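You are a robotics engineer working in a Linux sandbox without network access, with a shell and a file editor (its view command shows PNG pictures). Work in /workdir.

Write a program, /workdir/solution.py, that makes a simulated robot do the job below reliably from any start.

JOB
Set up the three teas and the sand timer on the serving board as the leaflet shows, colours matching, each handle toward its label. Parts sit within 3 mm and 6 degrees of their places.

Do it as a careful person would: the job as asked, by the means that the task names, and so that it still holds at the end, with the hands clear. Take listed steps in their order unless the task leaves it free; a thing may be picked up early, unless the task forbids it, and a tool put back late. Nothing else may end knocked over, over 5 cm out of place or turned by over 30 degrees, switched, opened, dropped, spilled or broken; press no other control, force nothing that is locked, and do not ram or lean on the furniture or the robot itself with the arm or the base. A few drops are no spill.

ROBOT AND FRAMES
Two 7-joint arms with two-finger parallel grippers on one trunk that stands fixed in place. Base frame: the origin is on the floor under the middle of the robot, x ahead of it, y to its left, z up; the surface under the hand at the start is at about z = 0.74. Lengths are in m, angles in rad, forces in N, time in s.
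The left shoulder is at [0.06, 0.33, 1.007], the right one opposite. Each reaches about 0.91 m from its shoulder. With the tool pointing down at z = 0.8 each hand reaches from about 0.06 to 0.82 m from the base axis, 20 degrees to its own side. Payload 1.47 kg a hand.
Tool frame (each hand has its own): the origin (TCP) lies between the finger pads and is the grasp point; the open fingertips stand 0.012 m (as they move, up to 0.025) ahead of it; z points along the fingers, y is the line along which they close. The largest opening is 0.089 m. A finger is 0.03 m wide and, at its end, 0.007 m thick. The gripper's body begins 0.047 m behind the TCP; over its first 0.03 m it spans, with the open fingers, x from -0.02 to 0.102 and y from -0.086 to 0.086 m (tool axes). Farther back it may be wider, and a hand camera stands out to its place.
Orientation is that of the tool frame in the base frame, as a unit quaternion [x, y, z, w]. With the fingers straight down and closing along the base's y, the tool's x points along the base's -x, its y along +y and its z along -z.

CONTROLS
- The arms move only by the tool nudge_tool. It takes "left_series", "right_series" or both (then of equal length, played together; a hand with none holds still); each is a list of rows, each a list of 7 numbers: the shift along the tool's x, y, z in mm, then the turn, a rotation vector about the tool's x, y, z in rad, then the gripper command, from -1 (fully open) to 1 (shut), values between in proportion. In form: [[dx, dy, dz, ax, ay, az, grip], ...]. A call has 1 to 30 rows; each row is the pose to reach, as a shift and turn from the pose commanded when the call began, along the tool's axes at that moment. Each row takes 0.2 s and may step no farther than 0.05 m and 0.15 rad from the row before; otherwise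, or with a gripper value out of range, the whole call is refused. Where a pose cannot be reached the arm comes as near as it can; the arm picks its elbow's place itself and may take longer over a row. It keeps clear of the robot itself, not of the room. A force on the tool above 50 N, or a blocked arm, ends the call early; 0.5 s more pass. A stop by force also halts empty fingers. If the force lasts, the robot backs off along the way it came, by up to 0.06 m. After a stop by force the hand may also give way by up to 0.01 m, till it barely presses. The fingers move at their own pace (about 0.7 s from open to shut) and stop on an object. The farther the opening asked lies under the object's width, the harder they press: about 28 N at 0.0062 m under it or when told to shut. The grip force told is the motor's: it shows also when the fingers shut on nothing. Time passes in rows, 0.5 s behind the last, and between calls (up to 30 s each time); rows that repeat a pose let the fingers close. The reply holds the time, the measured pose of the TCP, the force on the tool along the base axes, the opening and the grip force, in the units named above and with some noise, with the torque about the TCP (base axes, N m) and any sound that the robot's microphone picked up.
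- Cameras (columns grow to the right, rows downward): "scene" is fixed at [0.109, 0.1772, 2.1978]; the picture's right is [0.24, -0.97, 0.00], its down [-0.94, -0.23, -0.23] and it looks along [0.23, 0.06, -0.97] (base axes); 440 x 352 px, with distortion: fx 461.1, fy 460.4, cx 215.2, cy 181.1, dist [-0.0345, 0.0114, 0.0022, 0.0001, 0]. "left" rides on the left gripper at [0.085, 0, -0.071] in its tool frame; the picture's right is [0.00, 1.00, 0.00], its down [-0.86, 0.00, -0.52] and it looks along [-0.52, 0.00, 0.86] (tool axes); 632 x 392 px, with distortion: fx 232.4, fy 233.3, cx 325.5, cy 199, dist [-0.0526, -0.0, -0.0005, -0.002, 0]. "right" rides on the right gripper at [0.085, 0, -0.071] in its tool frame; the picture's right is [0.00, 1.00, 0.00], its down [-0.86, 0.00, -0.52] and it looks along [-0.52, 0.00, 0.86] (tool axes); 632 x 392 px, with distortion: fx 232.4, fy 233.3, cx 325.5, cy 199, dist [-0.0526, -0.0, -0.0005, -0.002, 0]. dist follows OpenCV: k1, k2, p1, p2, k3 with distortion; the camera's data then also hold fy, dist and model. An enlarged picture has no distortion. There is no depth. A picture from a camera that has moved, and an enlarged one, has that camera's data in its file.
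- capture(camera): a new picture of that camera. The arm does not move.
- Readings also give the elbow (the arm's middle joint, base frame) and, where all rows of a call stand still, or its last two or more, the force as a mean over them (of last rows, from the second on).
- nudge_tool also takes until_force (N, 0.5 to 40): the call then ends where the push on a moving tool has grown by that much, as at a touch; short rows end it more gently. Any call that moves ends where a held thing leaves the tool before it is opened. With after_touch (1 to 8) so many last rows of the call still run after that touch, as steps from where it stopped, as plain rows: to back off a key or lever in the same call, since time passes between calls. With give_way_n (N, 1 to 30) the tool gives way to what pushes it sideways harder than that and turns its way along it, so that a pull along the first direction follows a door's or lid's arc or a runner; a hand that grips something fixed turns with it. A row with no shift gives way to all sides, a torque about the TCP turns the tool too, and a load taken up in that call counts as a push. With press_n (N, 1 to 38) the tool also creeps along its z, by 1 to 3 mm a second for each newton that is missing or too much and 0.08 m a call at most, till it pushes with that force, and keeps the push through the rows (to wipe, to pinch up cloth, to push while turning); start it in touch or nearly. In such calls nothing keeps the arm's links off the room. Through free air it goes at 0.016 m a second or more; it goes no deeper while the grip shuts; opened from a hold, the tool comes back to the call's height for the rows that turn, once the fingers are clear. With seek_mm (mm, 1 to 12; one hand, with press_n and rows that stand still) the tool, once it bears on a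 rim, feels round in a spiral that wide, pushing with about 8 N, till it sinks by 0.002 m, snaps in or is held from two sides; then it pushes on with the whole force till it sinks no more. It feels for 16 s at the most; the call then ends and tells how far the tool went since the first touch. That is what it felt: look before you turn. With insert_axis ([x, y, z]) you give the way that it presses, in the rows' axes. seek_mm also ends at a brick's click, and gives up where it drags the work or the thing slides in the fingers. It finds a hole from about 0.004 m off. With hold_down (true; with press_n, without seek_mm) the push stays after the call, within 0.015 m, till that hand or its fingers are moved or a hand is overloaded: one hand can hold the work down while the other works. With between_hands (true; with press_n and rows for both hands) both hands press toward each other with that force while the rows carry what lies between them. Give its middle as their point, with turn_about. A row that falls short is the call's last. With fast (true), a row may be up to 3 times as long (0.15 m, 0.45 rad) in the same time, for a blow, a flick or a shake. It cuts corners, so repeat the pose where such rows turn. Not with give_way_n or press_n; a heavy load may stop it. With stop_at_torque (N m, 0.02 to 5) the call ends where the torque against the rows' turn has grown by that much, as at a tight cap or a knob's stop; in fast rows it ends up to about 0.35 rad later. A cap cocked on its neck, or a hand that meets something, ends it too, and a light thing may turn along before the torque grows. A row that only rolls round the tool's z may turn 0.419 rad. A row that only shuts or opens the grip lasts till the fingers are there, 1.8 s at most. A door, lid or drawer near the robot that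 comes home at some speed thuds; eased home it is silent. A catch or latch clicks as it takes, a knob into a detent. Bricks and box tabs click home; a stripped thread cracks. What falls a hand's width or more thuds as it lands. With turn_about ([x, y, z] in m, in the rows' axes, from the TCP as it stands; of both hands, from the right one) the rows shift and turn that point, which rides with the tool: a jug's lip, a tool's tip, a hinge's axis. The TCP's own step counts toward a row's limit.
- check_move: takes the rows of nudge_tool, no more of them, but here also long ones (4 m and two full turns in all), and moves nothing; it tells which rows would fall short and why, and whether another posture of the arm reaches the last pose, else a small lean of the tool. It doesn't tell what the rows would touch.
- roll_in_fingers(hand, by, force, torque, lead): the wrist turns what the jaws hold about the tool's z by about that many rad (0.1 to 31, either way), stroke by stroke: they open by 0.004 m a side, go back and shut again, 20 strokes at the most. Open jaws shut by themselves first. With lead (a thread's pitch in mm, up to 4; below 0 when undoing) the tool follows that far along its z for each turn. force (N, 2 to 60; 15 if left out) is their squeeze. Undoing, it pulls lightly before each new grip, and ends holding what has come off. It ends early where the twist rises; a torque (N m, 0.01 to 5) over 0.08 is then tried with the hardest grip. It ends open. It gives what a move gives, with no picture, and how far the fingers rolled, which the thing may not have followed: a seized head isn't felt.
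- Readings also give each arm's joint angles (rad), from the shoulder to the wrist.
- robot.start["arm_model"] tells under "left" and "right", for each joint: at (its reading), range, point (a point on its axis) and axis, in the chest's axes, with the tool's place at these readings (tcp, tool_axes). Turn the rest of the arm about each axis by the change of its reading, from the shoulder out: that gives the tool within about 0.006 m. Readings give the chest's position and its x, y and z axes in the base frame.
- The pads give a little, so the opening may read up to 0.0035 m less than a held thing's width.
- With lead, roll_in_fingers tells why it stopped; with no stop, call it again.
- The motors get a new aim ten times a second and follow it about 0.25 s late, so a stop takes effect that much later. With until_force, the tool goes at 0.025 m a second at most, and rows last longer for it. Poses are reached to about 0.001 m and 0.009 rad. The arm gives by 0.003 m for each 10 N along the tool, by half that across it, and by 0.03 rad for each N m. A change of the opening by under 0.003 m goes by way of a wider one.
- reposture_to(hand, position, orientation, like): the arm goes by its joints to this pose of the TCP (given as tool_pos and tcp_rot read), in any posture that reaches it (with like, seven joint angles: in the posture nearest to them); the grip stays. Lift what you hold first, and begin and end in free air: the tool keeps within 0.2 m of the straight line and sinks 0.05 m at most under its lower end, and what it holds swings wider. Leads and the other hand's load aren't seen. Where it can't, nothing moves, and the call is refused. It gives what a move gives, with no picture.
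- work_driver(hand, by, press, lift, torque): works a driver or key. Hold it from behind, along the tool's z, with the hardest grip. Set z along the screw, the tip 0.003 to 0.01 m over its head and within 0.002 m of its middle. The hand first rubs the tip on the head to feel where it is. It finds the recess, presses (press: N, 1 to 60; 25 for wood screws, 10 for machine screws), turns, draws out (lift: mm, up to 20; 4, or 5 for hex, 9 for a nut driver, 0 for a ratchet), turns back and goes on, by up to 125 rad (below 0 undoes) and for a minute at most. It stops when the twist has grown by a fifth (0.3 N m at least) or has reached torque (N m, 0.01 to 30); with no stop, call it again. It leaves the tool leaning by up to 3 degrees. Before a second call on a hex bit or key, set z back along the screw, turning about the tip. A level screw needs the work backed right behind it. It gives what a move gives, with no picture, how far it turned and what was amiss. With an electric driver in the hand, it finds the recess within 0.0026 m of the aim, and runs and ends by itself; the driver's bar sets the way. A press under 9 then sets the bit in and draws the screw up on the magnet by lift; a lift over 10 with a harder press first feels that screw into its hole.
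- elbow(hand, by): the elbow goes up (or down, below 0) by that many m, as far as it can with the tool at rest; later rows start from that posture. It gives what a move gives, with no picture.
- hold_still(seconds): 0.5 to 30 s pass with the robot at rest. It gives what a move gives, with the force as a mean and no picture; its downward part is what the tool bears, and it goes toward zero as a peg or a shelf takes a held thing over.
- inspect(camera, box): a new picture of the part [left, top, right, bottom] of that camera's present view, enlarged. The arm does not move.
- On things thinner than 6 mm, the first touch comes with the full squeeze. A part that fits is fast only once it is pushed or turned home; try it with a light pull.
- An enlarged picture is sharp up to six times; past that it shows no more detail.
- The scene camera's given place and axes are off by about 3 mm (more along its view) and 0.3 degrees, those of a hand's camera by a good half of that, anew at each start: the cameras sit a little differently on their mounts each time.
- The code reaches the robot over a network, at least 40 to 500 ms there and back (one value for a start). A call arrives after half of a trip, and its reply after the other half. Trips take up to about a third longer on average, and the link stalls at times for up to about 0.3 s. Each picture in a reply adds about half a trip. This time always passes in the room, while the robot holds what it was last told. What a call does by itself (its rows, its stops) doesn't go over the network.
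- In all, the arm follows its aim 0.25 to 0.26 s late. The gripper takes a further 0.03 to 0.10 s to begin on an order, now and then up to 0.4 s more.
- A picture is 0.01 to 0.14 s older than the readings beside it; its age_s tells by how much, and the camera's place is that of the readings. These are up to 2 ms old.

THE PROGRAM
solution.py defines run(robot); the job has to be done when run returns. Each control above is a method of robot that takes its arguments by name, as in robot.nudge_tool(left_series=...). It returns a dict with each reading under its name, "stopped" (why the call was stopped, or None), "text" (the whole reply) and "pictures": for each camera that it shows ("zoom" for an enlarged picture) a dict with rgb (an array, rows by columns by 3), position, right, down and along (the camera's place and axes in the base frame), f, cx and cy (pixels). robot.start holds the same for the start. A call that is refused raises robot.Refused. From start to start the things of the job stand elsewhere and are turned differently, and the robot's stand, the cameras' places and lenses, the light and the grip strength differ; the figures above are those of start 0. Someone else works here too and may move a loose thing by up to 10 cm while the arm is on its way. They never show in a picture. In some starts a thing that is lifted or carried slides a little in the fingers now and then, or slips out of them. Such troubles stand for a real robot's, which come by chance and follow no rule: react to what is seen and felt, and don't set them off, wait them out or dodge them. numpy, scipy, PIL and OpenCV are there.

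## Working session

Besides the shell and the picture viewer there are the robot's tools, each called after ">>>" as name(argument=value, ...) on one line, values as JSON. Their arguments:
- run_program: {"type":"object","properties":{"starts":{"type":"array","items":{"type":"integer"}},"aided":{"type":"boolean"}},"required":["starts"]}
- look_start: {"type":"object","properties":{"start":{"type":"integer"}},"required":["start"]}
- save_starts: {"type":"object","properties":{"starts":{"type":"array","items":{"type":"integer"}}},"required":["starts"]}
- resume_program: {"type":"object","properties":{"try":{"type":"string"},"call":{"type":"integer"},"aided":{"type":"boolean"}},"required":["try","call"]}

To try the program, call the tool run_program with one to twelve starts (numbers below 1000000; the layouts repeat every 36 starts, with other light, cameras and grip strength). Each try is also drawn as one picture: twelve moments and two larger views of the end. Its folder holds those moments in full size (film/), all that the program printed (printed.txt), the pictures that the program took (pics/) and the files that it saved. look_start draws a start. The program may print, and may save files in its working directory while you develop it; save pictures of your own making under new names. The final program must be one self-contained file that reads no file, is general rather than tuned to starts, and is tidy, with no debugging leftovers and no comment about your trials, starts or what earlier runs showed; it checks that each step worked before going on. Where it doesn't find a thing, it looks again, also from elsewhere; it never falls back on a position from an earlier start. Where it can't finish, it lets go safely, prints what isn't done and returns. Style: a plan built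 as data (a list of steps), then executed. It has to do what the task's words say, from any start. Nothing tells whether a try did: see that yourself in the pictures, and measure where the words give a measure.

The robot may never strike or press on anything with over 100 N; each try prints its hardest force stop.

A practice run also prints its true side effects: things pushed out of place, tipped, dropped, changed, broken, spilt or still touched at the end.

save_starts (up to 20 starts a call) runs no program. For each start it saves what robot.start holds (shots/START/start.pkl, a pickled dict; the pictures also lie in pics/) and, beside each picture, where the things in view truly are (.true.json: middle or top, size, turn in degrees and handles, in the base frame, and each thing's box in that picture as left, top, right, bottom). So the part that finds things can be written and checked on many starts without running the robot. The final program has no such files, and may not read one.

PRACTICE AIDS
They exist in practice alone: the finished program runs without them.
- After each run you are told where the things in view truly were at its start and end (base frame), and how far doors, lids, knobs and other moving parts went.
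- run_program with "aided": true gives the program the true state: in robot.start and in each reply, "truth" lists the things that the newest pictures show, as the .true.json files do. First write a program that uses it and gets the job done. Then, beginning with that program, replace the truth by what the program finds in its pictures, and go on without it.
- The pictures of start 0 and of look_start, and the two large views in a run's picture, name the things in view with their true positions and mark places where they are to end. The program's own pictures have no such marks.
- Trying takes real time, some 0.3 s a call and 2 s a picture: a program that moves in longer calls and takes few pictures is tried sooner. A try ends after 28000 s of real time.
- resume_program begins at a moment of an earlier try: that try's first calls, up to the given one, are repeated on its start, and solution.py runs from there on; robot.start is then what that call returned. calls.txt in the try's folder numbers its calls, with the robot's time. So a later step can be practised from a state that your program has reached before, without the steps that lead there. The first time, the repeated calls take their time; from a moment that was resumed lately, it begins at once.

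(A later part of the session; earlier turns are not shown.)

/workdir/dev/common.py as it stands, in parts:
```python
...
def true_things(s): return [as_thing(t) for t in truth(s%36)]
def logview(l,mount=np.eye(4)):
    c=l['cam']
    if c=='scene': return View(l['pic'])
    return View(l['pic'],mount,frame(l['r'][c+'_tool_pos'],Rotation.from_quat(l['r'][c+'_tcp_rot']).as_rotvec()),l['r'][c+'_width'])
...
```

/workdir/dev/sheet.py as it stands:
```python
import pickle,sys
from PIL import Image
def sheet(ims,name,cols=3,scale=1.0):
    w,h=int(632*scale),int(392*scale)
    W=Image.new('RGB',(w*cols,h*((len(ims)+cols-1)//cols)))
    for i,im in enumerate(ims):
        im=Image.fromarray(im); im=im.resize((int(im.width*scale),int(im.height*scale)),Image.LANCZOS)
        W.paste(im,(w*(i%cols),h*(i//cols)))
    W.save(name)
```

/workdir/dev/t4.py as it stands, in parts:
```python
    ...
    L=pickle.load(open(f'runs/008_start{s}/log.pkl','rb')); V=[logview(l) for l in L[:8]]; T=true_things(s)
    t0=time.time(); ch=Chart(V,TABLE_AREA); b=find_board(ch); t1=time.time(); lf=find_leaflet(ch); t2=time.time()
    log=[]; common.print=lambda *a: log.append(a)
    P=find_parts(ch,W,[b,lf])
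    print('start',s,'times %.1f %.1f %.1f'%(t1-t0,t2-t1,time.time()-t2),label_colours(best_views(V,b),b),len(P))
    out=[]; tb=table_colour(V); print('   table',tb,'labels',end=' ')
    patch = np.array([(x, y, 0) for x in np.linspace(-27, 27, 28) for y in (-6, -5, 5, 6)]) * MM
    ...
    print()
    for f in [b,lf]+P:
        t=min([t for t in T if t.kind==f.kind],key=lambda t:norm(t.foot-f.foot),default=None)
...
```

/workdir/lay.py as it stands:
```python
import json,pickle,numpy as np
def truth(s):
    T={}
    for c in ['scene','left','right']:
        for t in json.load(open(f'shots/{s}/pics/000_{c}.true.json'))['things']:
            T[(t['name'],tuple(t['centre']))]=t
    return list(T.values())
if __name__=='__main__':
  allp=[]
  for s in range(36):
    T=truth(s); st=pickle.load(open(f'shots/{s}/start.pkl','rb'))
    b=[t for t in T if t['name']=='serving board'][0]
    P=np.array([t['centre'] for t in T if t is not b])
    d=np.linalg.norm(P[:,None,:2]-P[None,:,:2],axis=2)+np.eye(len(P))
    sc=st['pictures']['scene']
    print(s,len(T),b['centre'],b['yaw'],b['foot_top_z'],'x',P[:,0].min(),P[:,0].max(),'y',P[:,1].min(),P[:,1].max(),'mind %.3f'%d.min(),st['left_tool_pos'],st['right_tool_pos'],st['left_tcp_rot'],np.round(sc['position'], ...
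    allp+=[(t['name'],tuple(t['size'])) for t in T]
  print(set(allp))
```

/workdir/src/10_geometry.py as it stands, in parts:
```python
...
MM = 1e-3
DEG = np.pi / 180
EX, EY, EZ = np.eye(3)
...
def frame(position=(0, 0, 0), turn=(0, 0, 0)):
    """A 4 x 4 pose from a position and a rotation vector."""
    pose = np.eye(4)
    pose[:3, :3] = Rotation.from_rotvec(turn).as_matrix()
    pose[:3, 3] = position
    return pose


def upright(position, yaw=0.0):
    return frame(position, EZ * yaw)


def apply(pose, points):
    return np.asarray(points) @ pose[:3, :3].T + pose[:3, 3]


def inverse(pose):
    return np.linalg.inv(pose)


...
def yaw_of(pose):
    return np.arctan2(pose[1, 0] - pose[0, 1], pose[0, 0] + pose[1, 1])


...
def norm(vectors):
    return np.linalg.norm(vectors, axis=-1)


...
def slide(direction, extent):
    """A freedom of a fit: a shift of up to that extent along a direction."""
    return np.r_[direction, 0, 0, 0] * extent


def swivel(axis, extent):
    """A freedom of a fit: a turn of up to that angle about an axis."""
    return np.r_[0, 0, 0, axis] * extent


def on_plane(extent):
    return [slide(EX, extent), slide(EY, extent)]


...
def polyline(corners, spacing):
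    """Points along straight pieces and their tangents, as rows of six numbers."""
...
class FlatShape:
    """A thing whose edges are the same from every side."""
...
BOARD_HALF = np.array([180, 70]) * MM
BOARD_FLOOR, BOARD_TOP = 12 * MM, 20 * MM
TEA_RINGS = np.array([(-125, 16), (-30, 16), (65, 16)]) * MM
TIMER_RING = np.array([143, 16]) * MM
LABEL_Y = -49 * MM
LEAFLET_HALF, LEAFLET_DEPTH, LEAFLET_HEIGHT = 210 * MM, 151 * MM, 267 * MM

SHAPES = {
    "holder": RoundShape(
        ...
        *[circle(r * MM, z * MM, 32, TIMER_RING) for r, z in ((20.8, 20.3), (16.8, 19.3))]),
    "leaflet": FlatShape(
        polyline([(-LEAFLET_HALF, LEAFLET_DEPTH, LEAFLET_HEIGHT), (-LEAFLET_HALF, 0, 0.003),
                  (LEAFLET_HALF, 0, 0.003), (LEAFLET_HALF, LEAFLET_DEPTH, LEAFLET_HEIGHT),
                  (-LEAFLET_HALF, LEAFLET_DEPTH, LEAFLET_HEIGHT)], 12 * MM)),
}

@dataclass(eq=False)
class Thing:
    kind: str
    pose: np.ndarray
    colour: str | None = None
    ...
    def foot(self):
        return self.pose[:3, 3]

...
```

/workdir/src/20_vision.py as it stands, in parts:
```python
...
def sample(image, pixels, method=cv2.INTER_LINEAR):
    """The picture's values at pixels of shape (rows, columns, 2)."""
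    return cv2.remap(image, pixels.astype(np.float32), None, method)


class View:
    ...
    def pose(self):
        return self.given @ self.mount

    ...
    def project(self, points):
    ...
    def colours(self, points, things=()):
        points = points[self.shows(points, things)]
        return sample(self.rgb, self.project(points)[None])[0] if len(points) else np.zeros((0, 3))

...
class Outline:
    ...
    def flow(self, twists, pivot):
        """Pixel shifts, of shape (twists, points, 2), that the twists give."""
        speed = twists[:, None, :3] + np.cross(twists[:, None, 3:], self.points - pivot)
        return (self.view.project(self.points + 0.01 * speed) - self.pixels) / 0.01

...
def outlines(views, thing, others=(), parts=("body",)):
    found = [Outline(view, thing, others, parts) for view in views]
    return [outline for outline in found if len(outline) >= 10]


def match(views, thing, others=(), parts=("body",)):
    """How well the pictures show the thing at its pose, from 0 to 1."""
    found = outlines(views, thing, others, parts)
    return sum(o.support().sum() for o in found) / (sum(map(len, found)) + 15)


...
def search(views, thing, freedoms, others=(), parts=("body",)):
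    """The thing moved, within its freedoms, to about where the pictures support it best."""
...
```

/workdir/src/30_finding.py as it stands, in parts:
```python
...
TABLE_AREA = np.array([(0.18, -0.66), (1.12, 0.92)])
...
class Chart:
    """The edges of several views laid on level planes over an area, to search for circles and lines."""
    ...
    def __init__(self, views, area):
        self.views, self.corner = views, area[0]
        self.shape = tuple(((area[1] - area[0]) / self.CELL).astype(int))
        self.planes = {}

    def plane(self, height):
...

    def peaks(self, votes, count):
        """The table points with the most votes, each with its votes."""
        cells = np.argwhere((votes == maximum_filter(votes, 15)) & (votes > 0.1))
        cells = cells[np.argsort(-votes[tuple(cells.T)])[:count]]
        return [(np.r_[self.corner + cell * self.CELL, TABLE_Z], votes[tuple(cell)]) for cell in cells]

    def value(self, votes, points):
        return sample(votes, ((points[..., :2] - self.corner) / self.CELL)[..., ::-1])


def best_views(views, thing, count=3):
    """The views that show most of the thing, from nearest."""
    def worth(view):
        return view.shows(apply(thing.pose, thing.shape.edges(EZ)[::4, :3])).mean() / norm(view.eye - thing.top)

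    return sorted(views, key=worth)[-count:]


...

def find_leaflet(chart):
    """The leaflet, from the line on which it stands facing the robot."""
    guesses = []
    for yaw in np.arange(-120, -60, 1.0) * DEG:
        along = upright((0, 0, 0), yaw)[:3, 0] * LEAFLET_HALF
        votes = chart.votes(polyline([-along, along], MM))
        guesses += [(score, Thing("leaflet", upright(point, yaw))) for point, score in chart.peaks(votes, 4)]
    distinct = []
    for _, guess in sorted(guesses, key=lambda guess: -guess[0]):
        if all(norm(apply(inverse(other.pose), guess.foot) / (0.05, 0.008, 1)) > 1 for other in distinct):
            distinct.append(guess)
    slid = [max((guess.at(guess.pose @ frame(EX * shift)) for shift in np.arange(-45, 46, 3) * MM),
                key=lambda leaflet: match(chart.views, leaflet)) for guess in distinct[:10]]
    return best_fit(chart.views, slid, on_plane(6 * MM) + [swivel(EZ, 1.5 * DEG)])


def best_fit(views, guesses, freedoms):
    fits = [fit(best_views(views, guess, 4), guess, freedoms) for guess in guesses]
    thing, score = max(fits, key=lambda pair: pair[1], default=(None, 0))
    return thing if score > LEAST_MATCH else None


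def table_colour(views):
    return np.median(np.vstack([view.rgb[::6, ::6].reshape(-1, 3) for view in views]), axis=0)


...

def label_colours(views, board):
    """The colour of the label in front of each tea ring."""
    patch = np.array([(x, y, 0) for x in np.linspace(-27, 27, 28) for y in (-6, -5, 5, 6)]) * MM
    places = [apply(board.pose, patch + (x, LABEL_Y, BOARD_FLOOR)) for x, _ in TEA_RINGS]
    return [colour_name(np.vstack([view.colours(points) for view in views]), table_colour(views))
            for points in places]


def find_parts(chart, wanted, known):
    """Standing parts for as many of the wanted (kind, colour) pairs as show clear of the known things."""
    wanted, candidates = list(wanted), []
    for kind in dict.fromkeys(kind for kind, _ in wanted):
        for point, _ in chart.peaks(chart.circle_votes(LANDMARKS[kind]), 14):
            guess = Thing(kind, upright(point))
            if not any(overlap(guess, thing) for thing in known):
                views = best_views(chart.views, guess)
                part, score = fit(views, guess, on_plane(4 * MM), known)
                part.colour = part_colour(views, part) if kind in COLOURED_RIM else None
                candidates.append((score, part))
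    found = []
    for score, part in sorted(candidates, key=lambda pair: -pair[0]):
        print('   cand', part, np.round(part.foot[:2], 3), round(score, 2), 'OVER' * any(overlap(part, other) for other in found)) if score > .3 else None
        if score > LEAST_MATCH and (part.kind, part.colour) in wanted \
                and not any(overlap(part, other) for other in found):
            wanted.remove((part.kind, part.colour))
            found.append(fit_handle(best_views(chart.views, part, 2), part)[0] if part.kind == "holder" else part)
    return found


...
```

View /workdir/v/a.png

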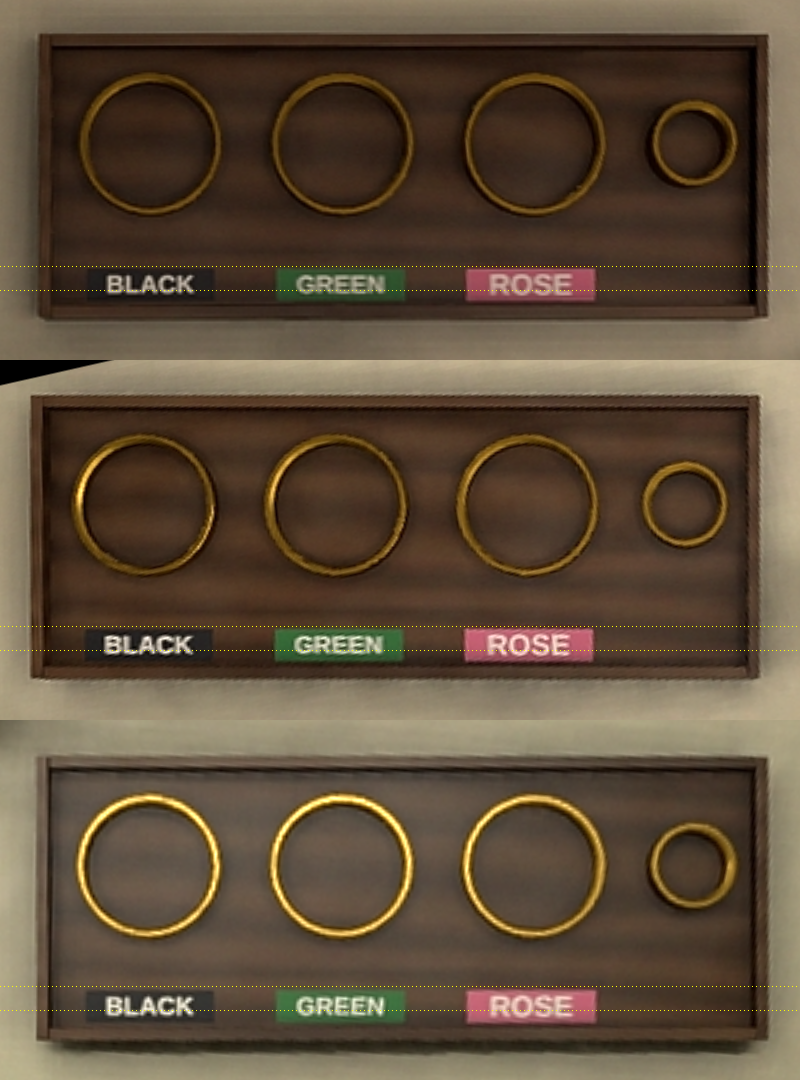

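```bash
cd /workdir && python - <<'E'
p='src/10_geometry.py'; s=open(p).read()
s=s.replace("LABEL_Y = -49 * MM","LABEL_Y = -52 * MM")
open(p,'w').write(s)
p='src/30_finding.py'; s=open(p).read()
a=s.index("def find_leaflet"); b=s.index("def best_fit")
s=s[:a]+'''def find_leaflet(chart, board):
    """The leaflet, from the line on which it stands behind the board, facing the robot."""
    guesses = []
    for yaw in np.arange(-120, -60, 1.0) * DEG:
        along = upright((0, 0, 0), yaw)[:3, 0] * LEAFLET_HALF
        votes = chart.votes(polyline([-along, along], MM))
        guesses += [(score, Thing("leaflet", upright(point, yaw))) for point, score in chart.peaks(votes, 12)]
    distinct = []
    for _, guess in sorted(guesses, key=lambda guess: -guess[0]):
        behind = apply(inverse(guess.pose), board.foot)[1] < -BOARD_HALF[1] - 5 * MM
        if behind and all(norm(apply(inverse(other.pose), guess.foot) / (0.05, 0.008, 1)) > 1 for other in distinct):
            distinct.append(guess)
    slid = [search(best_views(chart.views, guess, 4), guess, [slide(guess.pose[:3, 0], 0.05)])
            for guess in distinct[:6]]
    return best_fit(chart.views, slid, on_plane(8 * MM) + [swivel(EZ, 1.5 * DEG)])


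'''+s[b:]
a=s.index("def label_colours"); b=s.index("def find_parts")
s=s[:a]+'''def label_colours(views, board):
    """The colour of the label in front of each tea ring: the greenest, the reddest and the one between."""
    patch = np.array([(side * x, y, 0) for side in (-1, 1) for x in range(24, 30) for y in range(-5, 6)]) * MM
    redness = []
    for x, _ in TEA_RINGS:
        points = apply(board.pose, patch + (x, LABEL_Y, BOARD_FLOOR))
        red, green, _ = np.median(np.vstack([view.colours(points) for view in views]), axis=0)
        redness.append(red / green)
    print(np.round(redness,2))
    return [("green", "black", "pink")[rank] for rank in np.argsort(np.argsort(redness))]


'''+s[b:]
open(p,'w').write(s)
p='dev/t4.py'; s=open(p).read()
s=s.replace("find_leaflet(ch)","find_leaflet(ch,b)")
a=s.index("; tb=table_colour"); b=s.index("    for f in [b,lf]")
s=s[:a]+"\n    print('   leaflet',match(best_views(V,lf,4),lf),lf.foot,yaw_of(lf.pose)/DEG)\n"+s[b:]
open(p,'w').write(s)
E
export OMP_NUM_THREADS=1; (python dev/t4.py 6 9 12 13 21 23 > /tmp/a.txt 2>&1 & python dev/t4.py 25 29 32 33 34 35 > /tmp/b.txt 2>&1; wait); cat /tmp/a.txt /tmp/b.txt | cut -c1-140
```

```text
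start 6 times 4.3 9.7 20.6 ['black', 'green', 'pink'] 13
   leaflet 0.6641048893256712 [0.8172 0.0432 0.74  ] -87.67474839136874
   bo3.3/0.0 leaflet [0.8172 0.0432 0.74  ] gl1.3 st1.8 st1.8 gl3.0 gl1.1 li0.5 ti1.5 li1.3 li3.2 ho1.7/0.2 st0.7 ho2.5/0.2 ho1.6/0.4
Traceback (most recent call last):
  File "/workdir/dev/t4.py", line 18, in <module>
    good=[l for l in log if any(l[1].kind==t.kind and norm(l[1].foot-t.foot)<.006 for t in T)]
                            ~~~^^^^^^^^^^^^^^^^^^^^^^^^^^^^^^^^^^^^^^^^^^^^^^^^^^^^^^^^^^^^^^
  File "/workdir/dev/t4.py", line 18, in <genexpr>
    good=[l for l in log if any(l[1].kind==t.kind and norm(l[1].foot-t.foot)<.006 for t in T)]
                                ~^^^
IndexError: tuple index out of range
start 25 times 4.6 9.5 20.6 ['black', 'green', 'pink'] 13
   leaflet 0.5869811902588112 [0.7964 0.041  0.74  ] -97.06100098547059
   bo3.1/-0.2 leaflet [0.7964 0.041  0.74  ] st2.5 gl3.5 gl3.2 st1.6 st2.9 gl2.4 ho3.8/-1.0 ho2.0/-1.8 li2.8 li2.6 li1.0 ti2.7 ho0.8/0.9
Traceback (most recent call last):
  File "/workdir/dev/t4.py", line 18, in <module>
    good=[l for l in log if any(l[1].kind==t.kind and norm(l[1].foot-t.foot)<.006 for t in T)]
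                            ~~~^^^^^^^^^^^^^^^^^^^^^^^^^^^^^^^^^^^^^^^^^^^^^^^^^^^^^^^^^^^^^^
  File "/workdir/dev/t4.py", line 18, in <genexpr>
    good=[l for l in log if any(l[1].kind==t.kind and norm(l[1].foot-t.foot)<.006 for t in T)]
                                ~^^^
IndexError: tuple index out of range
```

```bash
cd /workdir && sed -i 's/^    P=find_parts/    lc=label_colours(best_views(V,b),b); print(log.pop()); P=find_parts/; s/label_colours(best_views(V,b),b),len(P)/lc,len(P)/' dev/t4.py && export OMP_NUM_THREADS=1; (python dev/t4.py 9 12 13 21 23 > /tmp/a.txt 2>&1 & python dev/t4.py 29 32 33 34 35 > /tmp/b.txt 2>&1; wait); cat /tmp/a.txt /tmp/b.txt | cut -c1-100
```

```text
(array([1.09, 0.57, 1.92], dtype=float32),)
start 9 times 4.5 9.1 20.6 ['black', 'green', 'pink'] 13
   leaflet 0.6349275052617576 [0.7454 0.263  0.74  ] -84.45231614431277
   bo2.0/0.2 le1.7/-0.5 st1.9 gl2.0 st2.1 li2.1 gl2.2 li1.1 gl2.0 li3.3 ho0.5/-2.1 ho1.6/-0.9 ti2.2 
   min good 0.64 []
(array([1.06, 0.53, 1.94], dtype=float32),)
start 12 times 4.1 9.3 20.0 ['black', 'green', 'pink'] 13
   leaflet 0.7581126061290484 [0.7492 0.1842 0.74  ] -93.7532697718236
   bo0.6/-0.5 leaflet [0.7492 0.1842 0.74  ] st0.9 li1.2 st0.8 li1.4 gl2.5 li0.5 st4.8 gl1.3 gl0.6 t
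   min good 0.61 [('glass', 0.38, '')]
(array([1.06, 0.62, 1.95], dtype=float32),)
start 13 times 4.1 9.1 19.6 ['black', 'green', 'pink'] 13
   leaflet 0.6441145745053183 [ 0.9333 -0.138   0.74  ] -90.14898394051905
   bo1.1/-0.5 le403.0/5.9 li2.1 gl0.8 li2.5 st0.4 st1.7 gl2.0 st0.6 li2.2 gl1.3 ti2.0 ho2.8/1.0 ho1.
   min good 0.61 [('glass', 0.37, ''), ('timer', 0.31, '')]
(array([1.15, 0.74, 1.82]),)
start 21 times 3.9 8.5 15.8 ['black', 'green', 'pink'] 13
   leaflet 0.7154644985533684 [0.7193 0.1618 0.74  ] -87.43895214249102
   bo2.3/-0.1 le1.7/-0.4 st3.9 st2.0 gl2.2 li2.0 st1.6 gl2.6 li2.0 ti2.4 gl3.4 li2.4 ho1.4/0.5 ho4.4
   min good 0.65 [('glass', 0.43, ''), ('timer', 0.37, '')]
(array([1.06, 0.61, 1.91], dtype=float32),)
start 23 times 4.1 8.3 15.1 ['black', 'green', 'pink'] 13
   leaflet 0.7537108191556192 [ 0.867  -0.0356  0.74  ] -86.80546250185793
   bo2.2/0.0 leaflet [ 0.867  -0.0356  0.74  ] st2.2 li2.7 st2.3 li3.1 gl1.9 st2.3 gl1.1 ti2.6 gl2.3
   min good 0.65 []
(array([1.07, 0.62, 1.9 ]),)
start 29 times 4.4 9.7 21.1 ['black', 'green', 'pink'] 13
   leaflet 0.6327063018288018 [0.9329 0.5262 0.74  ] -89.90883228459188
   bo1.2/-0.2 le502.3/-6.9 st1.4 li1.7 st1.0 li1.1 li1.9 gl1.5 gl1.6 gl1.5 ti1.4 st2.6 ho0.9/0.3 ho1
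   min good 0.68 [('glass', 0.39, ''), ('timer', 0.32, '')]
(array([1.14, 0.62, 1.97]),)
start 32 times 4.2 9.3 20.3 ['black', 'green', 'pink'] 13
   leaflet 0.6863574381178253 [0.8123 0.1737 0.74  ] -90.72785515940407
   bo2.4/-0.2 leaflet [0.8123 0.1737 0.74  ] st1.3 li2.1 st2.9 li2.4 st3.1 li1.6 gl2.1 gl2.7 gl1.3 h
   min good 0.65 []
(array([1.01, 0.59, 1.86], dtype=float32),)
start 33 times 4.1 8.7 17.9 ['black', 'green', 'pink'] 13
   leaflet 0.768501797859249 [0.8711 0.1889 0.74  ] -87.63935962414367
   bo1.3/-0.2 leaflet [0.8711 0.1889 0.74  ] st1.4 st0.8 li1.5 li1.3 li1.8 gl2.6 st3.0 ti2.0 gl1.4 g
   min good 0.59 []
(array([1.06, 0.55, 2.05], dtype=float32),)
start 34 times 4.3 8.1 16.1 ['black', 'green', 'pink'] 13
   leaflet 0.7168660731856742 [0.9819 0.5811 0.74  ] -89.87538993264809
   bo3.6/-0.1 le518.6/1.1 gl4.2 st1.2 st4.1 li4.0 gl0.2 gl4.3 li0.4 st3.8 li0.2 ho5.1/0.4 ho0.2/-0.3
   min good 0.67 [('glass', 0.34, '')]
(array([1.07, 0.6 , 1.9 ], dtype=float32),)
start 35 times 3.6 8.3 16.2 ['black', 'green', 'pink'] 13
   leaflet 0.7720182682517184 [0.9793 0.4616 0.74  ] -89.97261420628834
   bo2.1/0.3 le462.2/-1.0 gl3.1 st1.9 st1.8 st3.0 li0.8 li2.2 gl1.7 gl2.8 li1.1 ho4.1/-0.2 ti3.6 ho3
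   min good 0.63 []
```

```bash
cd /workdir && python - <<'E'
p='src/30_finding.py'; s=open(p).read()
a=s.index("def find_leaflet"); b=s.index("def best_fit")
s=s[:a]+'''def find_leaflet(chart):
    """The leaflet: white paper that rises from a line across the robot's view."""
    def is_paper(leaflet):
        face = np.array([(x * LEAFLET_HALF, up * LEAFLET_DEPTH, up * LEAFLET_HEIGHT)
                         for x in np.linspace(-0.9, 0.9, 12) for up in np.linspace(0.02, 0.3, 8)])
        rgb = np.vstack([view.colours(apply(leaflet.pose, face)) for view in chart.views]) / chart.table_colour
        share=np.mean((rgb[:, 1] > 0.75) & (rgb[:, 2] > 1.1 * rgb[:, 0]))
        print(leaflet.foot,share,np.median(rgb,0))
        return len(rgb) > 30 and share > 0.55

    lines = []
    for yaw in np.arange(-120, -60, 1.5) * DEG:
        along = upright((0, 0, 0), yaw)[:3, 0] * LEAFLET_HALF
        votes = chart.votes(polyline([-along, along], MM))
        lines += [(score, Thing("leaflet", upright(point, yaw))) for point, score in chart.peaks(votes, 12)]
    distinct = []
    for _, line in sorted(lines, key=lambda pair: -pair[0]):
        if all(norm(apply(inverse(other.pose), line.foot) / (0.05, 0.008, 1)) > 1 for other in distinct):
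            distinct.append(line)
    guesses = [search(best_views(chart.views, guess, 4), guess, [slide(guess.pose[:3, 0], 0.05)])
               for guess in itertools.islice(filter(is_paper, distinct), 5)]
    return best_fit(chart.views, guesses, on_plane(8 * MM) + [swivel(EZ, 1.5 * DEG)])


'''+s[b:]
s=s.replace("        self.planes = {}\n","        self.table_colour = table_colour(views)\n        self.planes = {}\n").replace("    print(np.round(redness,2))\n","")
open(p,'w').write(s)
E
cat > dev/t6.py <<'E'
from common import *
import common
for s in map(int,sys.argv[1:]):
    L=pickle.load(open(f'runs/008_start{s}/log.pkl','rb')); V=[logview(l) for l in L[:8]]; T=true_things(s)
    ch=Chart(V,TABLE_AREA); log=[]; common.print=lambda *a: log.append(a); t0=time.time(); lf=find_leaflet(ch)
    print(s,lf.foot,[t.foot for t in T if t.kind=='leaflet'],round(match(best_views(V,lf,4),lf),2),round(time.time()-t0,1),len(log))
    print('   ',[(round(float(l[0][0]-lf.foot[0]),2),round(float(l[1]),2)) for l in log if l[1]>.3][:9])
E
export OMP_NUM_THREADS=1; (python dev/t6.py 6 9 12 13 21 23 > /tmp/a.txt 2>&1 & python dev/t6.py 25 29 32 33 34 35 > /tmp/b.txt 2>&1; wait); cat /tmp/a.txt /tmp/b.txt | cut -c1-170
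```

```text
numpy/_core/fromnumeric.py:3860: RuntimeWarning: Mean of empty slice.
  return _methods._mean(a, axis=axis, dtype=dtype,
numpy/_core/_methods.py:144: RuntimeWarning: invalid value encountered in s
  ret = ret.dtype.type(ret / rcount)
numpy/_core/_methods.py:136: RuntimeWarning: invalid value encountered in d
  ret = um.true_divide(
Traceback (most recent call last):
  File "/workdir/dev/t6.py", line 6, in <module>
    print(s,lf.foot,[t.foot for t in T if t.kind=='leaflet'],round(match(best_views(V,lf,4),lf),2),round(time.time()-t0,1),len(log))
            ^^^^^^^
AttributeError: 'NoneType' object has no attribute 'foot'
Traceback (most recent call last):
  File "/workdir/dev/t6.py", line 6, in <module>
    print(s,lf.foot,[t.foot for t in T if t.kind=='leaflet'],round(match(best_views(V,lf,4),lf),2),round(time.time()-t0,1),len(log))
            ^^^^^^^
AttributeError: 'NoneType' object has no attribute 'foot'
```

```bash
cd /workdir && cat > dev/t6b.py <<'E'
from common import *
for s,p,y in[(6,[.8172,.0432],-87.67),(25,[.7964,.041],-97.06),(9,[.7454,.263],-84.45),(12,[.7492,.1842],-93.75),(21,[.7193,.1618],-87.4),(23,[.867,-.0356],-86.8),(32,[.8123,.1737],-90.7),(33,[.8711,.1889],-87.6),(34,None,0),(35,None,0),(13,None,0),(29,None,0)]:
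    L=pickle.load(open(f'runs/008_start{s}/log.pkl','rb')); V=[logview(l) for l in L[:8]]
    lf=Thing('leaflet',upright([*p,.74],y*DEG)) if p else [t for t in true_things(s) if t.kind=='leaflet'][0]
    face = np.array([(x * LEAFLET_HALF, up * LEAFLET_DEPTH, up * LEAFLET_HEIGHT) for x in np.linspace(-0.9, 0.9, 12) for up in np.linspace(0.02, 0.3, 8)])
    tb=table_colour(V)
    o=[]
    for l in(lf,Thing('leaflet',upright([1.,.5,.74],-np.pi/2))):
        rgb=np.vstack([v.colours(apply(l.pose,face)) for v in V])/tb
        o+=[np.percentile(rgb[:,1],[25,50,75]).round(2),np.percentile(rgb[:,2]/rgb[:,0],[25,50,75]).round(2)]
    print(s,*o)
E
python dev/t6b.py
```

```text
6 [0.77 1.24 1.4 ] [1.01 1.08 1.15] [0.93 0.94 0.96] [0.94 0.95 0.96]
25 [0.74 1.11 1.37] [1.01 1.09 1.11] [0.95 0.96 0.98] [0.96 0.97 0.98]
9 [0.73 1.17 1.26] [1.03 1.09 1.1 ] [0.25 0.82 1.27] [1.05 1.08 1.11]
12 [0.65 1.18 1.39] [0.92 1.06 1.11] [0.82 0.84 1.16] [0.91 0.92 1.07]
21 [0.67 1.1  1.21] [0.94 1.03 1.18] [0.6  0.68 0.71] [0.92 0.95 0.96]
23 [0.79 1.35 1.51] [0.96 1.05 1.06] [0.94 0.95 0.96] [0.96 0.97 0.97]
32 [0.62 1.06 1.25] [0.91 1.08 1.09] [0.76 0.85 0.87] [0.95 0.96 1.01]
33 [0.64 1.2  1.35] [0.92 1.07 1.09] [0.92 0.94 1.26] [0.95 0.96 1.07]
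34 [0.68 1.12 1.28] [1.   1.11 1.15] [0.54 0.66 0.68] [0.99 1.01 1.03]
35 [0.74 1.24 1.34] [0.98 1.06 1.12] [0.67 0.73 0.76] [1.05 1.05 1.06]
13 [0.86 1.24 1.36] [1.02 1.04 1.1 ] [0.75 0.76 0.79] [1.04 1.04 1.05]
29 [0.86 1.3  1.42] [1.03 1.08 1.12] [0.81 0.84 0.87] [1.07 1.08 1.09]
```

```bash
cd /workdir && python - <<'E'
p='src/30_finding.py'; s=open(p).read()
a=s.index("        share=np.mean"); b=s.index("    lines = []")
s=s[:a]+"        return len(rgb) > 30 and np.percentile(rgb[:, 2], 70) > 1.15\n\n"+s[b:]
open(p,'w').write(s)
E
export OMP_NUM_THREADS=1; (python dev/t6.py 6 9 12 13 21 23 > /tmp/a.txt 2>&1 & python dev/t6.py 25 29 32 33 34 35 > /tmp/b.txt 2>&1; wait); cat /tmp/a.txt /tmp/b.txt | cut -c1-170 | grep -v '^    \['
```

```text
6 [0.7386 0.0694 0.74  ] [] 0.45 6.1 0
9 [0.7454 0.2629 0.74  ] [array([0.744 , 0.2639, 0.74  ])] 0.63 6.4 0
12 [0.3361 0.2286 0.74  ] [] 0.51 6.5 0
Traceback (most recent call last):
  File "/workdir/dev/t6.py", line 6, in <module>
    print(s,lf.foot,[t.foot for t in T if t.kind=='leaflet'],round(match(best_views(V,lf,4),lf),2),round(time.time()-t0,1),len(log))
            ^^^^^^^
AttributeError: 'NoneType' object has no attribute 'foot'
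25 [0.7012 0.0568 0.74  ] [] 0.45 6.0 0
29 [0.6787 0.0929 0.74  ] [array([0.6782, 0.0932, 0.74  ])] 0.71 6.9 0
32 [0.3345 0.0127 0.74  ] [] 0.47 6.0 0
33 [0.8711 0.1889 0.74  ] [] 0.77 5.7 0
34 [0.711  0.1205 0.74  ] [array([0.7285, 0.1287, 0.74  ])] 0.52 5.4 0
35 [0.6612 0.0934 0.74  ] [array([0.7465, 0.0623, 0.74  ])] 0.42 5.4 0
```

```bash
cd /workdir && cat > dev/t5.py <<'E'
from common import *
ims=[]
for s in (29,21):
    L=pickle.load(open(f'runs/008_start{s}/log.pkl','rb')); V=[logview(l) for l in L[:8]]; T=true_things(s)
    b=[t for t in T if t.kind=='leaflet'][0]; v=V[1:2]; b,_=fit(v,b,on_plane(.005)+[swivel(EZ,.03)])
    u,w=np.meshgrid(np.arange(-230,230,.5)*MM,np.arange(1.05,-.05,-1/600))
    im=sample(v[0].rgb,v[0].project(apply(b.pose,np.dstack([u,w*LEAFLET_DEPTH,.003+w*(LEAFLET_HEIGHT-.003)]))))
    im=np.clip(im*1.3,0,255).astype('u1')
    for y in np.arange(0,1.01,.1): im[int(round((1.05-y)*600)),:30]=(255,255,0)
    for x in range(-200,201,50): im[-20:,(x+230)*2]=(255,255,0)
    ims.append(im)
cv2.imwrite('v/a.png',np.hstack(ims)[...,::-1])
E
python dev/t5.py
```

```text
(no output)
```

View /workdir/v/a.png

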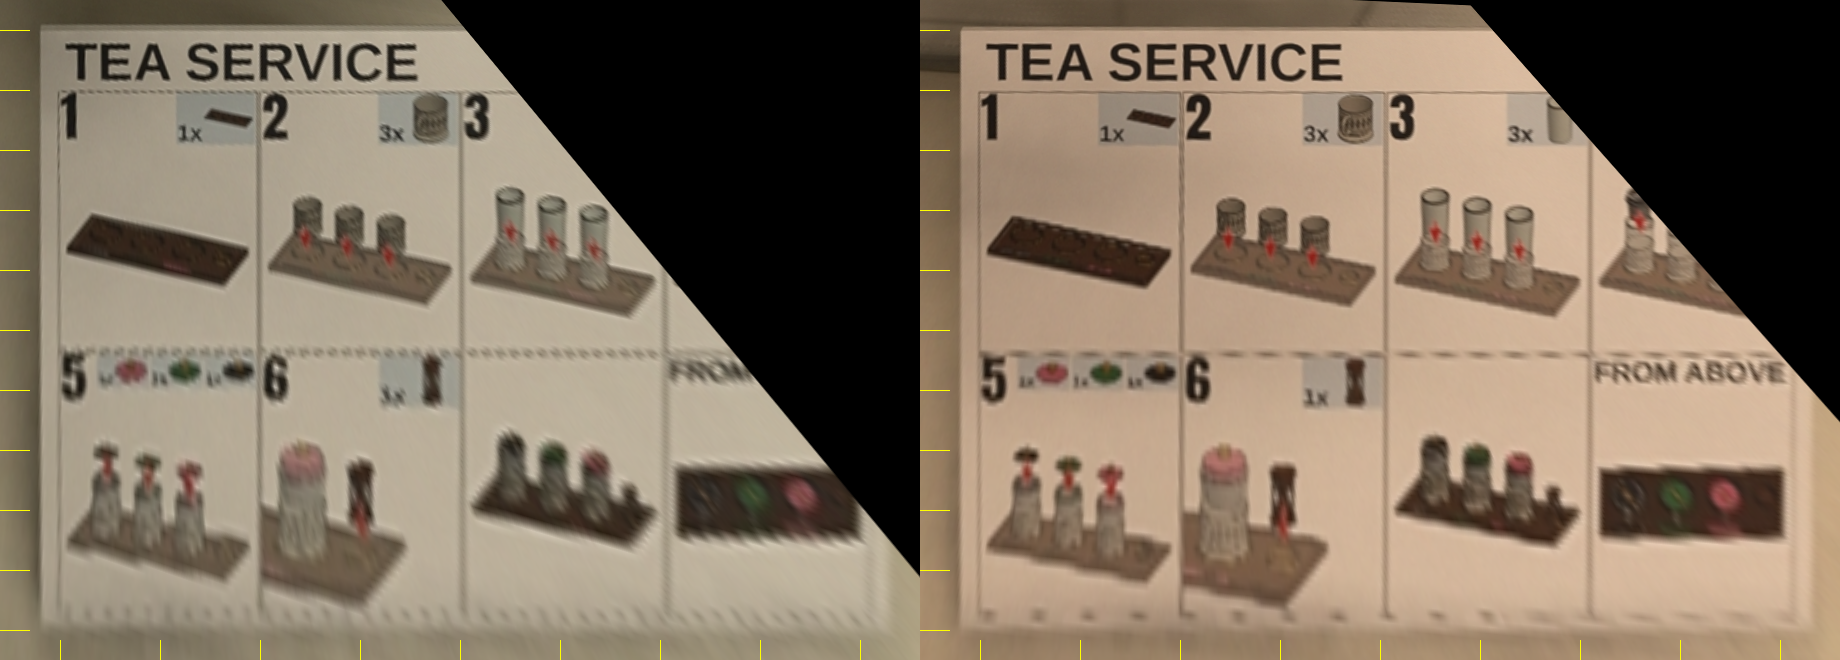

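```bash
cd /workdir && python - <<'E'
p='src/10_geometry.py'; s=open(p).read()
a=s.index('    "leaflet": FlatShape('); b=s.index("}\n\n\n@dataclass")
s=s[:a]+'''    "leaflet": FlatShape(
        *[polyline([on_leaflet(-LEAFLET_HALF, up), on_leaflet(LEAFLET_HALF, up)], 16 * MM) for up in (0, 0.46, 0.9, 1)],
        *[polyline([on_leaflet(x * MM, 0), on_leaflet(x * MM, 0.9)], 12 * MM) for x in (-210, -100, 0, 100, 210)]),
'''+s[b:]
s=s.replace('''SHAPES = {''','''
def on_leaflet(x, up):
    """A point on the leaflet's face, which leans back from the origin; up runs from 0 to 1."""
    return x, up * LEAFLET_DEPTH, np.interp(up, [0, 1], [3 * MM, LEAFLET_HEIGHT])


SHAPES = {''')
open(p,'w').write(s)
p='src/30_finding.py'; s=open(p).read()
a=s.index("def find_leaflet"); b=s.index("def best_fit")
s=s[:a]+'''def find_leaflet(chart):
    """The leaflet, from the line on which it stands and from the printed frames above that line."""
    lines = []
    for yaw in np.arange(-120, -60, 1.0) * DEG:
        along = upright((0, 0, 0), yaw)[:3, 0] * LEAFLET_HALF
        votes = chart.votes(polyline([-along, along], MM))
        lines += [(score, upright(point, yaw)) for point, score in chart.peaks(votes, 30, apart=5 * MM)]
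    distinct = []
    for _, pose in sorted(lines, key=lambda pair: -pair[0]):
        if len(distinct) < 80 and all(norm(apply(other, pose[:3, 3]) / (0.05, 0.006, 1)) > 1 for other in distinct):
            distinct.append(inverse(pose))
    guesses = []
    for pose in map(inverse, distinct):
        shifts = np.arange(-50, 51, 1.5) * MM
        found = outlines(chart.views, Thing("leaflet", pose))
        support = sum(o.support(shifts[:, None, None] * o.flow(slide(pose[:3, 0], 1)[None], EZ), 1.5).sum(axis=1)
                      for o in found)
        guesses.append((np.max(support), Thing("leaflet", pose @ frame(EX * shifts[np.argmax(support)]))))
    guesses = [leaflet for _, leaflet in sorted(guesses, key=lambda pair: -pair[0])[:4]]
    return best_fit(chart.views, guesses, on_plane(10 * MM) + [swivel(EZ, 2 * DEG)])


'''+s[b:]
s=s.replace("        self.table_colour = table_colour(views)\n","")
s=s.replace('''    def peaks(self, votes, count):
        """The table points with the most votes, each with its votes."""
        cells = np.argwhere((votes == maximum_filter(votes, 15)) & (votes > 0.1))''','''    def peaks(self, votes, count, apart=15 * MM):
        """The table points with the most votes, each with its votes."""
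        cells = np.argwhere((votes == maximum_filter(votes, int(2 * apart / self.CELL))) & (votes > 0.1))''')
open(p,'w').write(s)
E
export OMP_NUM_THREADS=1; (python dev/t6.py 6 9 12 13 21 23 > /tmp/a.txt 2>&1 & python dev/t6.py 25 29 32 33 34 35 > /tmp/b.txt 2>&1; wait); cat /tmp/a.txt /tmp/b.txt | cut -c1-170 | grep -v '^    \['
```

```text
6 [0.8167 0.0431 0.74  ] [] 0.68 8.8 0
9 [0.743  0.2651 0.74  ] [array([0.744 , 0.2639, 0.74  ])] 0.63 8.2 0
12 [0.7496 0.1846 0.74  ] [] 0.68 7.0 0
13 [0.6868 0.1815 0.74  ] [array([0.687 , 0.1811, 0.74  ])] 0.62 7.7 0
21 [0.7193 0.1634 0.74  ] [array([0.7176, 0.1619, 0.74  ])] 0.68 8.0 0
Traceback (most recent call last):
  File "/workdir/dev/t6.py", line 6, in <module>
    print(s,lf.foot,[t.foot for t in T if t.kind=='leaflet'],round(match(best_views(V,lf,4),lf),2),round(time.time()-t0,1),len(log))
            ^^^^^^^
AttributeError: 'NoneType' object has no attribute 'foot'
25 [0.7983 0.0403 0.74  ] [] 0.6 8.7 0
29 [0.6775 0.0928 0.74  ] [array([0.6782, 0.0932, 0.74  ])] 0.67 7.2 0
32 [0.8124 0.174  0.74  ] [] 0.67 7.8 0
33 [0.8705 0.189  0.74  ] [] 0.73 7.6 0
34 [0.7294 0.1285 0.74  ] [array([0.7285, 0.1287, 0.74  ])] 0.62 8.7 0
35 [0.7478 0.0604 0.74  ] [array([0.7465, 0.0623, 0.74  ])] 0.67 7.0 0
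```

```bash
cd /workdir && cat > dev/t7.py <<'E'
from common import *
s=23
L=pickle.load(open(f'runs/008_start{s}/log.pkl','rb')); V=[logview(l) for l in L[:8]]
ch=Chart(V,TABLE_AREA); yaw=-86.8*DEG
along = upright((0, 0, 0), yaw)[:3, 0] * LEAFLET_HALF
votes = ch.votes(polyline([-along, along], MM))
print(ch.value(votes,np.array([[[x,-.0356] for x in np.arange(.855,.88,.002)]])))
print([(p.round(3),round(float(v),2)) for p,v in ch.peaks(votes,30,.005)])
t=Thing('leaflet',upright([.867,-.0356,.74],yaw))
print([(len(o),o.support().mean()) for o in outlines(V,t)], match(best_views(V,t,4),t))
E
python dev/t7.py
```

```text
[[0.3321 0.4084 0.4877 0.5634 0.5374 0.61   0.786  0.7277 0.4972 0.4442 0.5214 0.4567 0.3445]]
[(array([ 0.868, -0.042,  0.74 ]), 0.84), (array([ 0.866, -0.018,  0.74 ]), 0.83), (array([ 0.87 , -0.072,  0.74 ]), 0.78), (array([0.864, 0.016, 0.74 ]), 0.76), (array([ 0.872, -0.104,  0.74 ]), 0.71), (array([0.862, 0.052, 0.74 ]), 0.67), (array([0.734, 0.02 , 0.74 ]), 0.67), (array([0.582, 0.086, 0.74 ]), 0.67), (array([0.73 , 0.092, 0.74 ]), 0.65), (array([ 0.874, -0.138,  0.74 ]), 0.64), (array([0.584, 0.048, 0.74 ]), 0.64), (array([0.732, 0.056, 0.74 ]), 0.64), (array([0.728, 0.14 , 0.74 ]), 0.62), (array([0.586, 0.   , 0.74 ]), 0.62), (array([0.586, 0.014, 0.74 ]), 0.62), (array([0.86 , 0.082, 0.74 ]), 0.57), (array([ 0.876, -0.044,  0.74 ]), 0.55), (array([ 0.878, -0.08 ,  0.74 ]), 0.5), (array([0.858, 0.124, 0.74 ]), 0.48), (array([ 0.88 , -0.116,  0.74 ]), 0.45), (array([ 0.882, -0.158,  0.74 ]), 0.41), (array([ 0.882, -0.152,  0.74 ]), 0.41), (array([ 0.38 , -0.214,  0.74 ]), 0.4), (array([ 0.38 , -0.186,  0.74 ]), 0.4), (array([ 0.378, -0.18 ,  0.74 ]), 0.4), (array([ 0.382, -0.25 ,  0.74 ]), 0.4), (array([ 0.38, -0.31,  0.74]), 0.4), (array([ 0.382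, -0.242,  0.74 ]), 0.4), (array([ 0.38 , -0.334,  0.74 ]), 0.4), (array([ 0.38 , -0.156,  0.74 ]), 0.39)]
[(64, np.float64(0.729510159916802)), (78, np.float64(0.7475191532439264)), (72, np.float64(0.7385089969702716))] 0.6906890479020137
```

```bash
cd /workdir && python - <<'E'
p='src/30_finding.py'; s=open(p).read()
s=s.replace('''        guesses.append((np.max(support), Thing("leaflet", pose @ frame(EX * shifts[np.argmax(support)]))))''','''        guess = Thing("leaflet", pose @ frame(EX * shifts[np.argmax(support)]))
        guesses.append((np.max(support) / (sum(map(len, found)) + 100), guess))''')
open(p,'w').write(s)
E
export OMP_NUM_THREADS=1; (python dev/t6.py 6 9 12 13 21 23 > /tmp/a.txt 2>&1 & python dev/t6.py 25 29 32 33 34 35 > /tmp/b.txt 2>&1; wait); cat /tmp/a.txt /tmp/b.txt | cut -c1-170 | grep -v '^    \['; grep -n "reposture\|check_move" -A3 runs/00[34]_start0/printed.txt | head -40; cat reach.py
```

```text
6 [0.8167 0.0431 0.74  ] [] 0.68 8.3 0
9 [0.743  0.2651 0.74  ] [array([0.744 , 0.2639, 0.74  ])] 0.63 7.1 0
12 [0.7496 0.1846 0.74  ] [] 0.68 7.3 0
13 [0.6868 0.1815 0.74  ] [array([0.687 , 0.1811, 0.74  ])] 0.62 8.6 0
21 [0.7193 0.1634 0.74  ] [array([0.7176, 0.1619, 0.74  ])] 0.68 8.3 0
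23 [ 0.8663 -0.0356  0.74  ] [] 0.7 8.4 0
25 [0.7984 0.0403 0.74  ] [] 0.6 8.4 0
29 [0.6775 0.0928 0.74  ] [array([0.6782, 0.0932, 0.74  ])] 0.67 7.3 0
32 [0.8132 0.1745 0.74  ] [] 0.67 7.5 0
33 [0.8705 0.189  0.74  ] [] 0.73 7.8 0
34 [0.7293 0.1284 0.74  ] [array([0.7285, 0.1287, 0.74  ])] 0.62 8.5 0
35 [0.7478 0.0604 0.74  ] [array([0.7465, 0.0623, 0.74  ])] 0.67 8.9 0
from lay import *
for s in range(36):
    T=truth(s); st=pickle.load(open(f'shots/{s}/start.pkl','rb'))
    out=[]
    for t in T:
        c=np.array(t['centre'][:2]); dl=np.linalg.norm(c-[.06,.33]); dr=np.linalg.norm(c-[.06,-.33])
        if t['name']=='serving board':
            a=np.radians(t['yaw']);R=np.array([[np.cos(a),-np.sin(a)],[np.sin(a),np.cos(a)]])
            q=[c+R@[u,.022] for u in(-.125,-.035,.055,.135)]
            b='L '+' '.join('%.2f'%np.linalg.norm(p-[.06,.33]) for p in q)+' R '+' '.join('%.2f'%np.linalg.norm(p-[.06,-.33]) for p in q)
        elif t['name']!='tea leaflet' and min(dl,dr)>.72: out.append('%s %.2f'%(t['name'].replace('strainer','s'),min(dl,dr)))
    print(s,b,out, st['chest position'] if s<3 else '')
```

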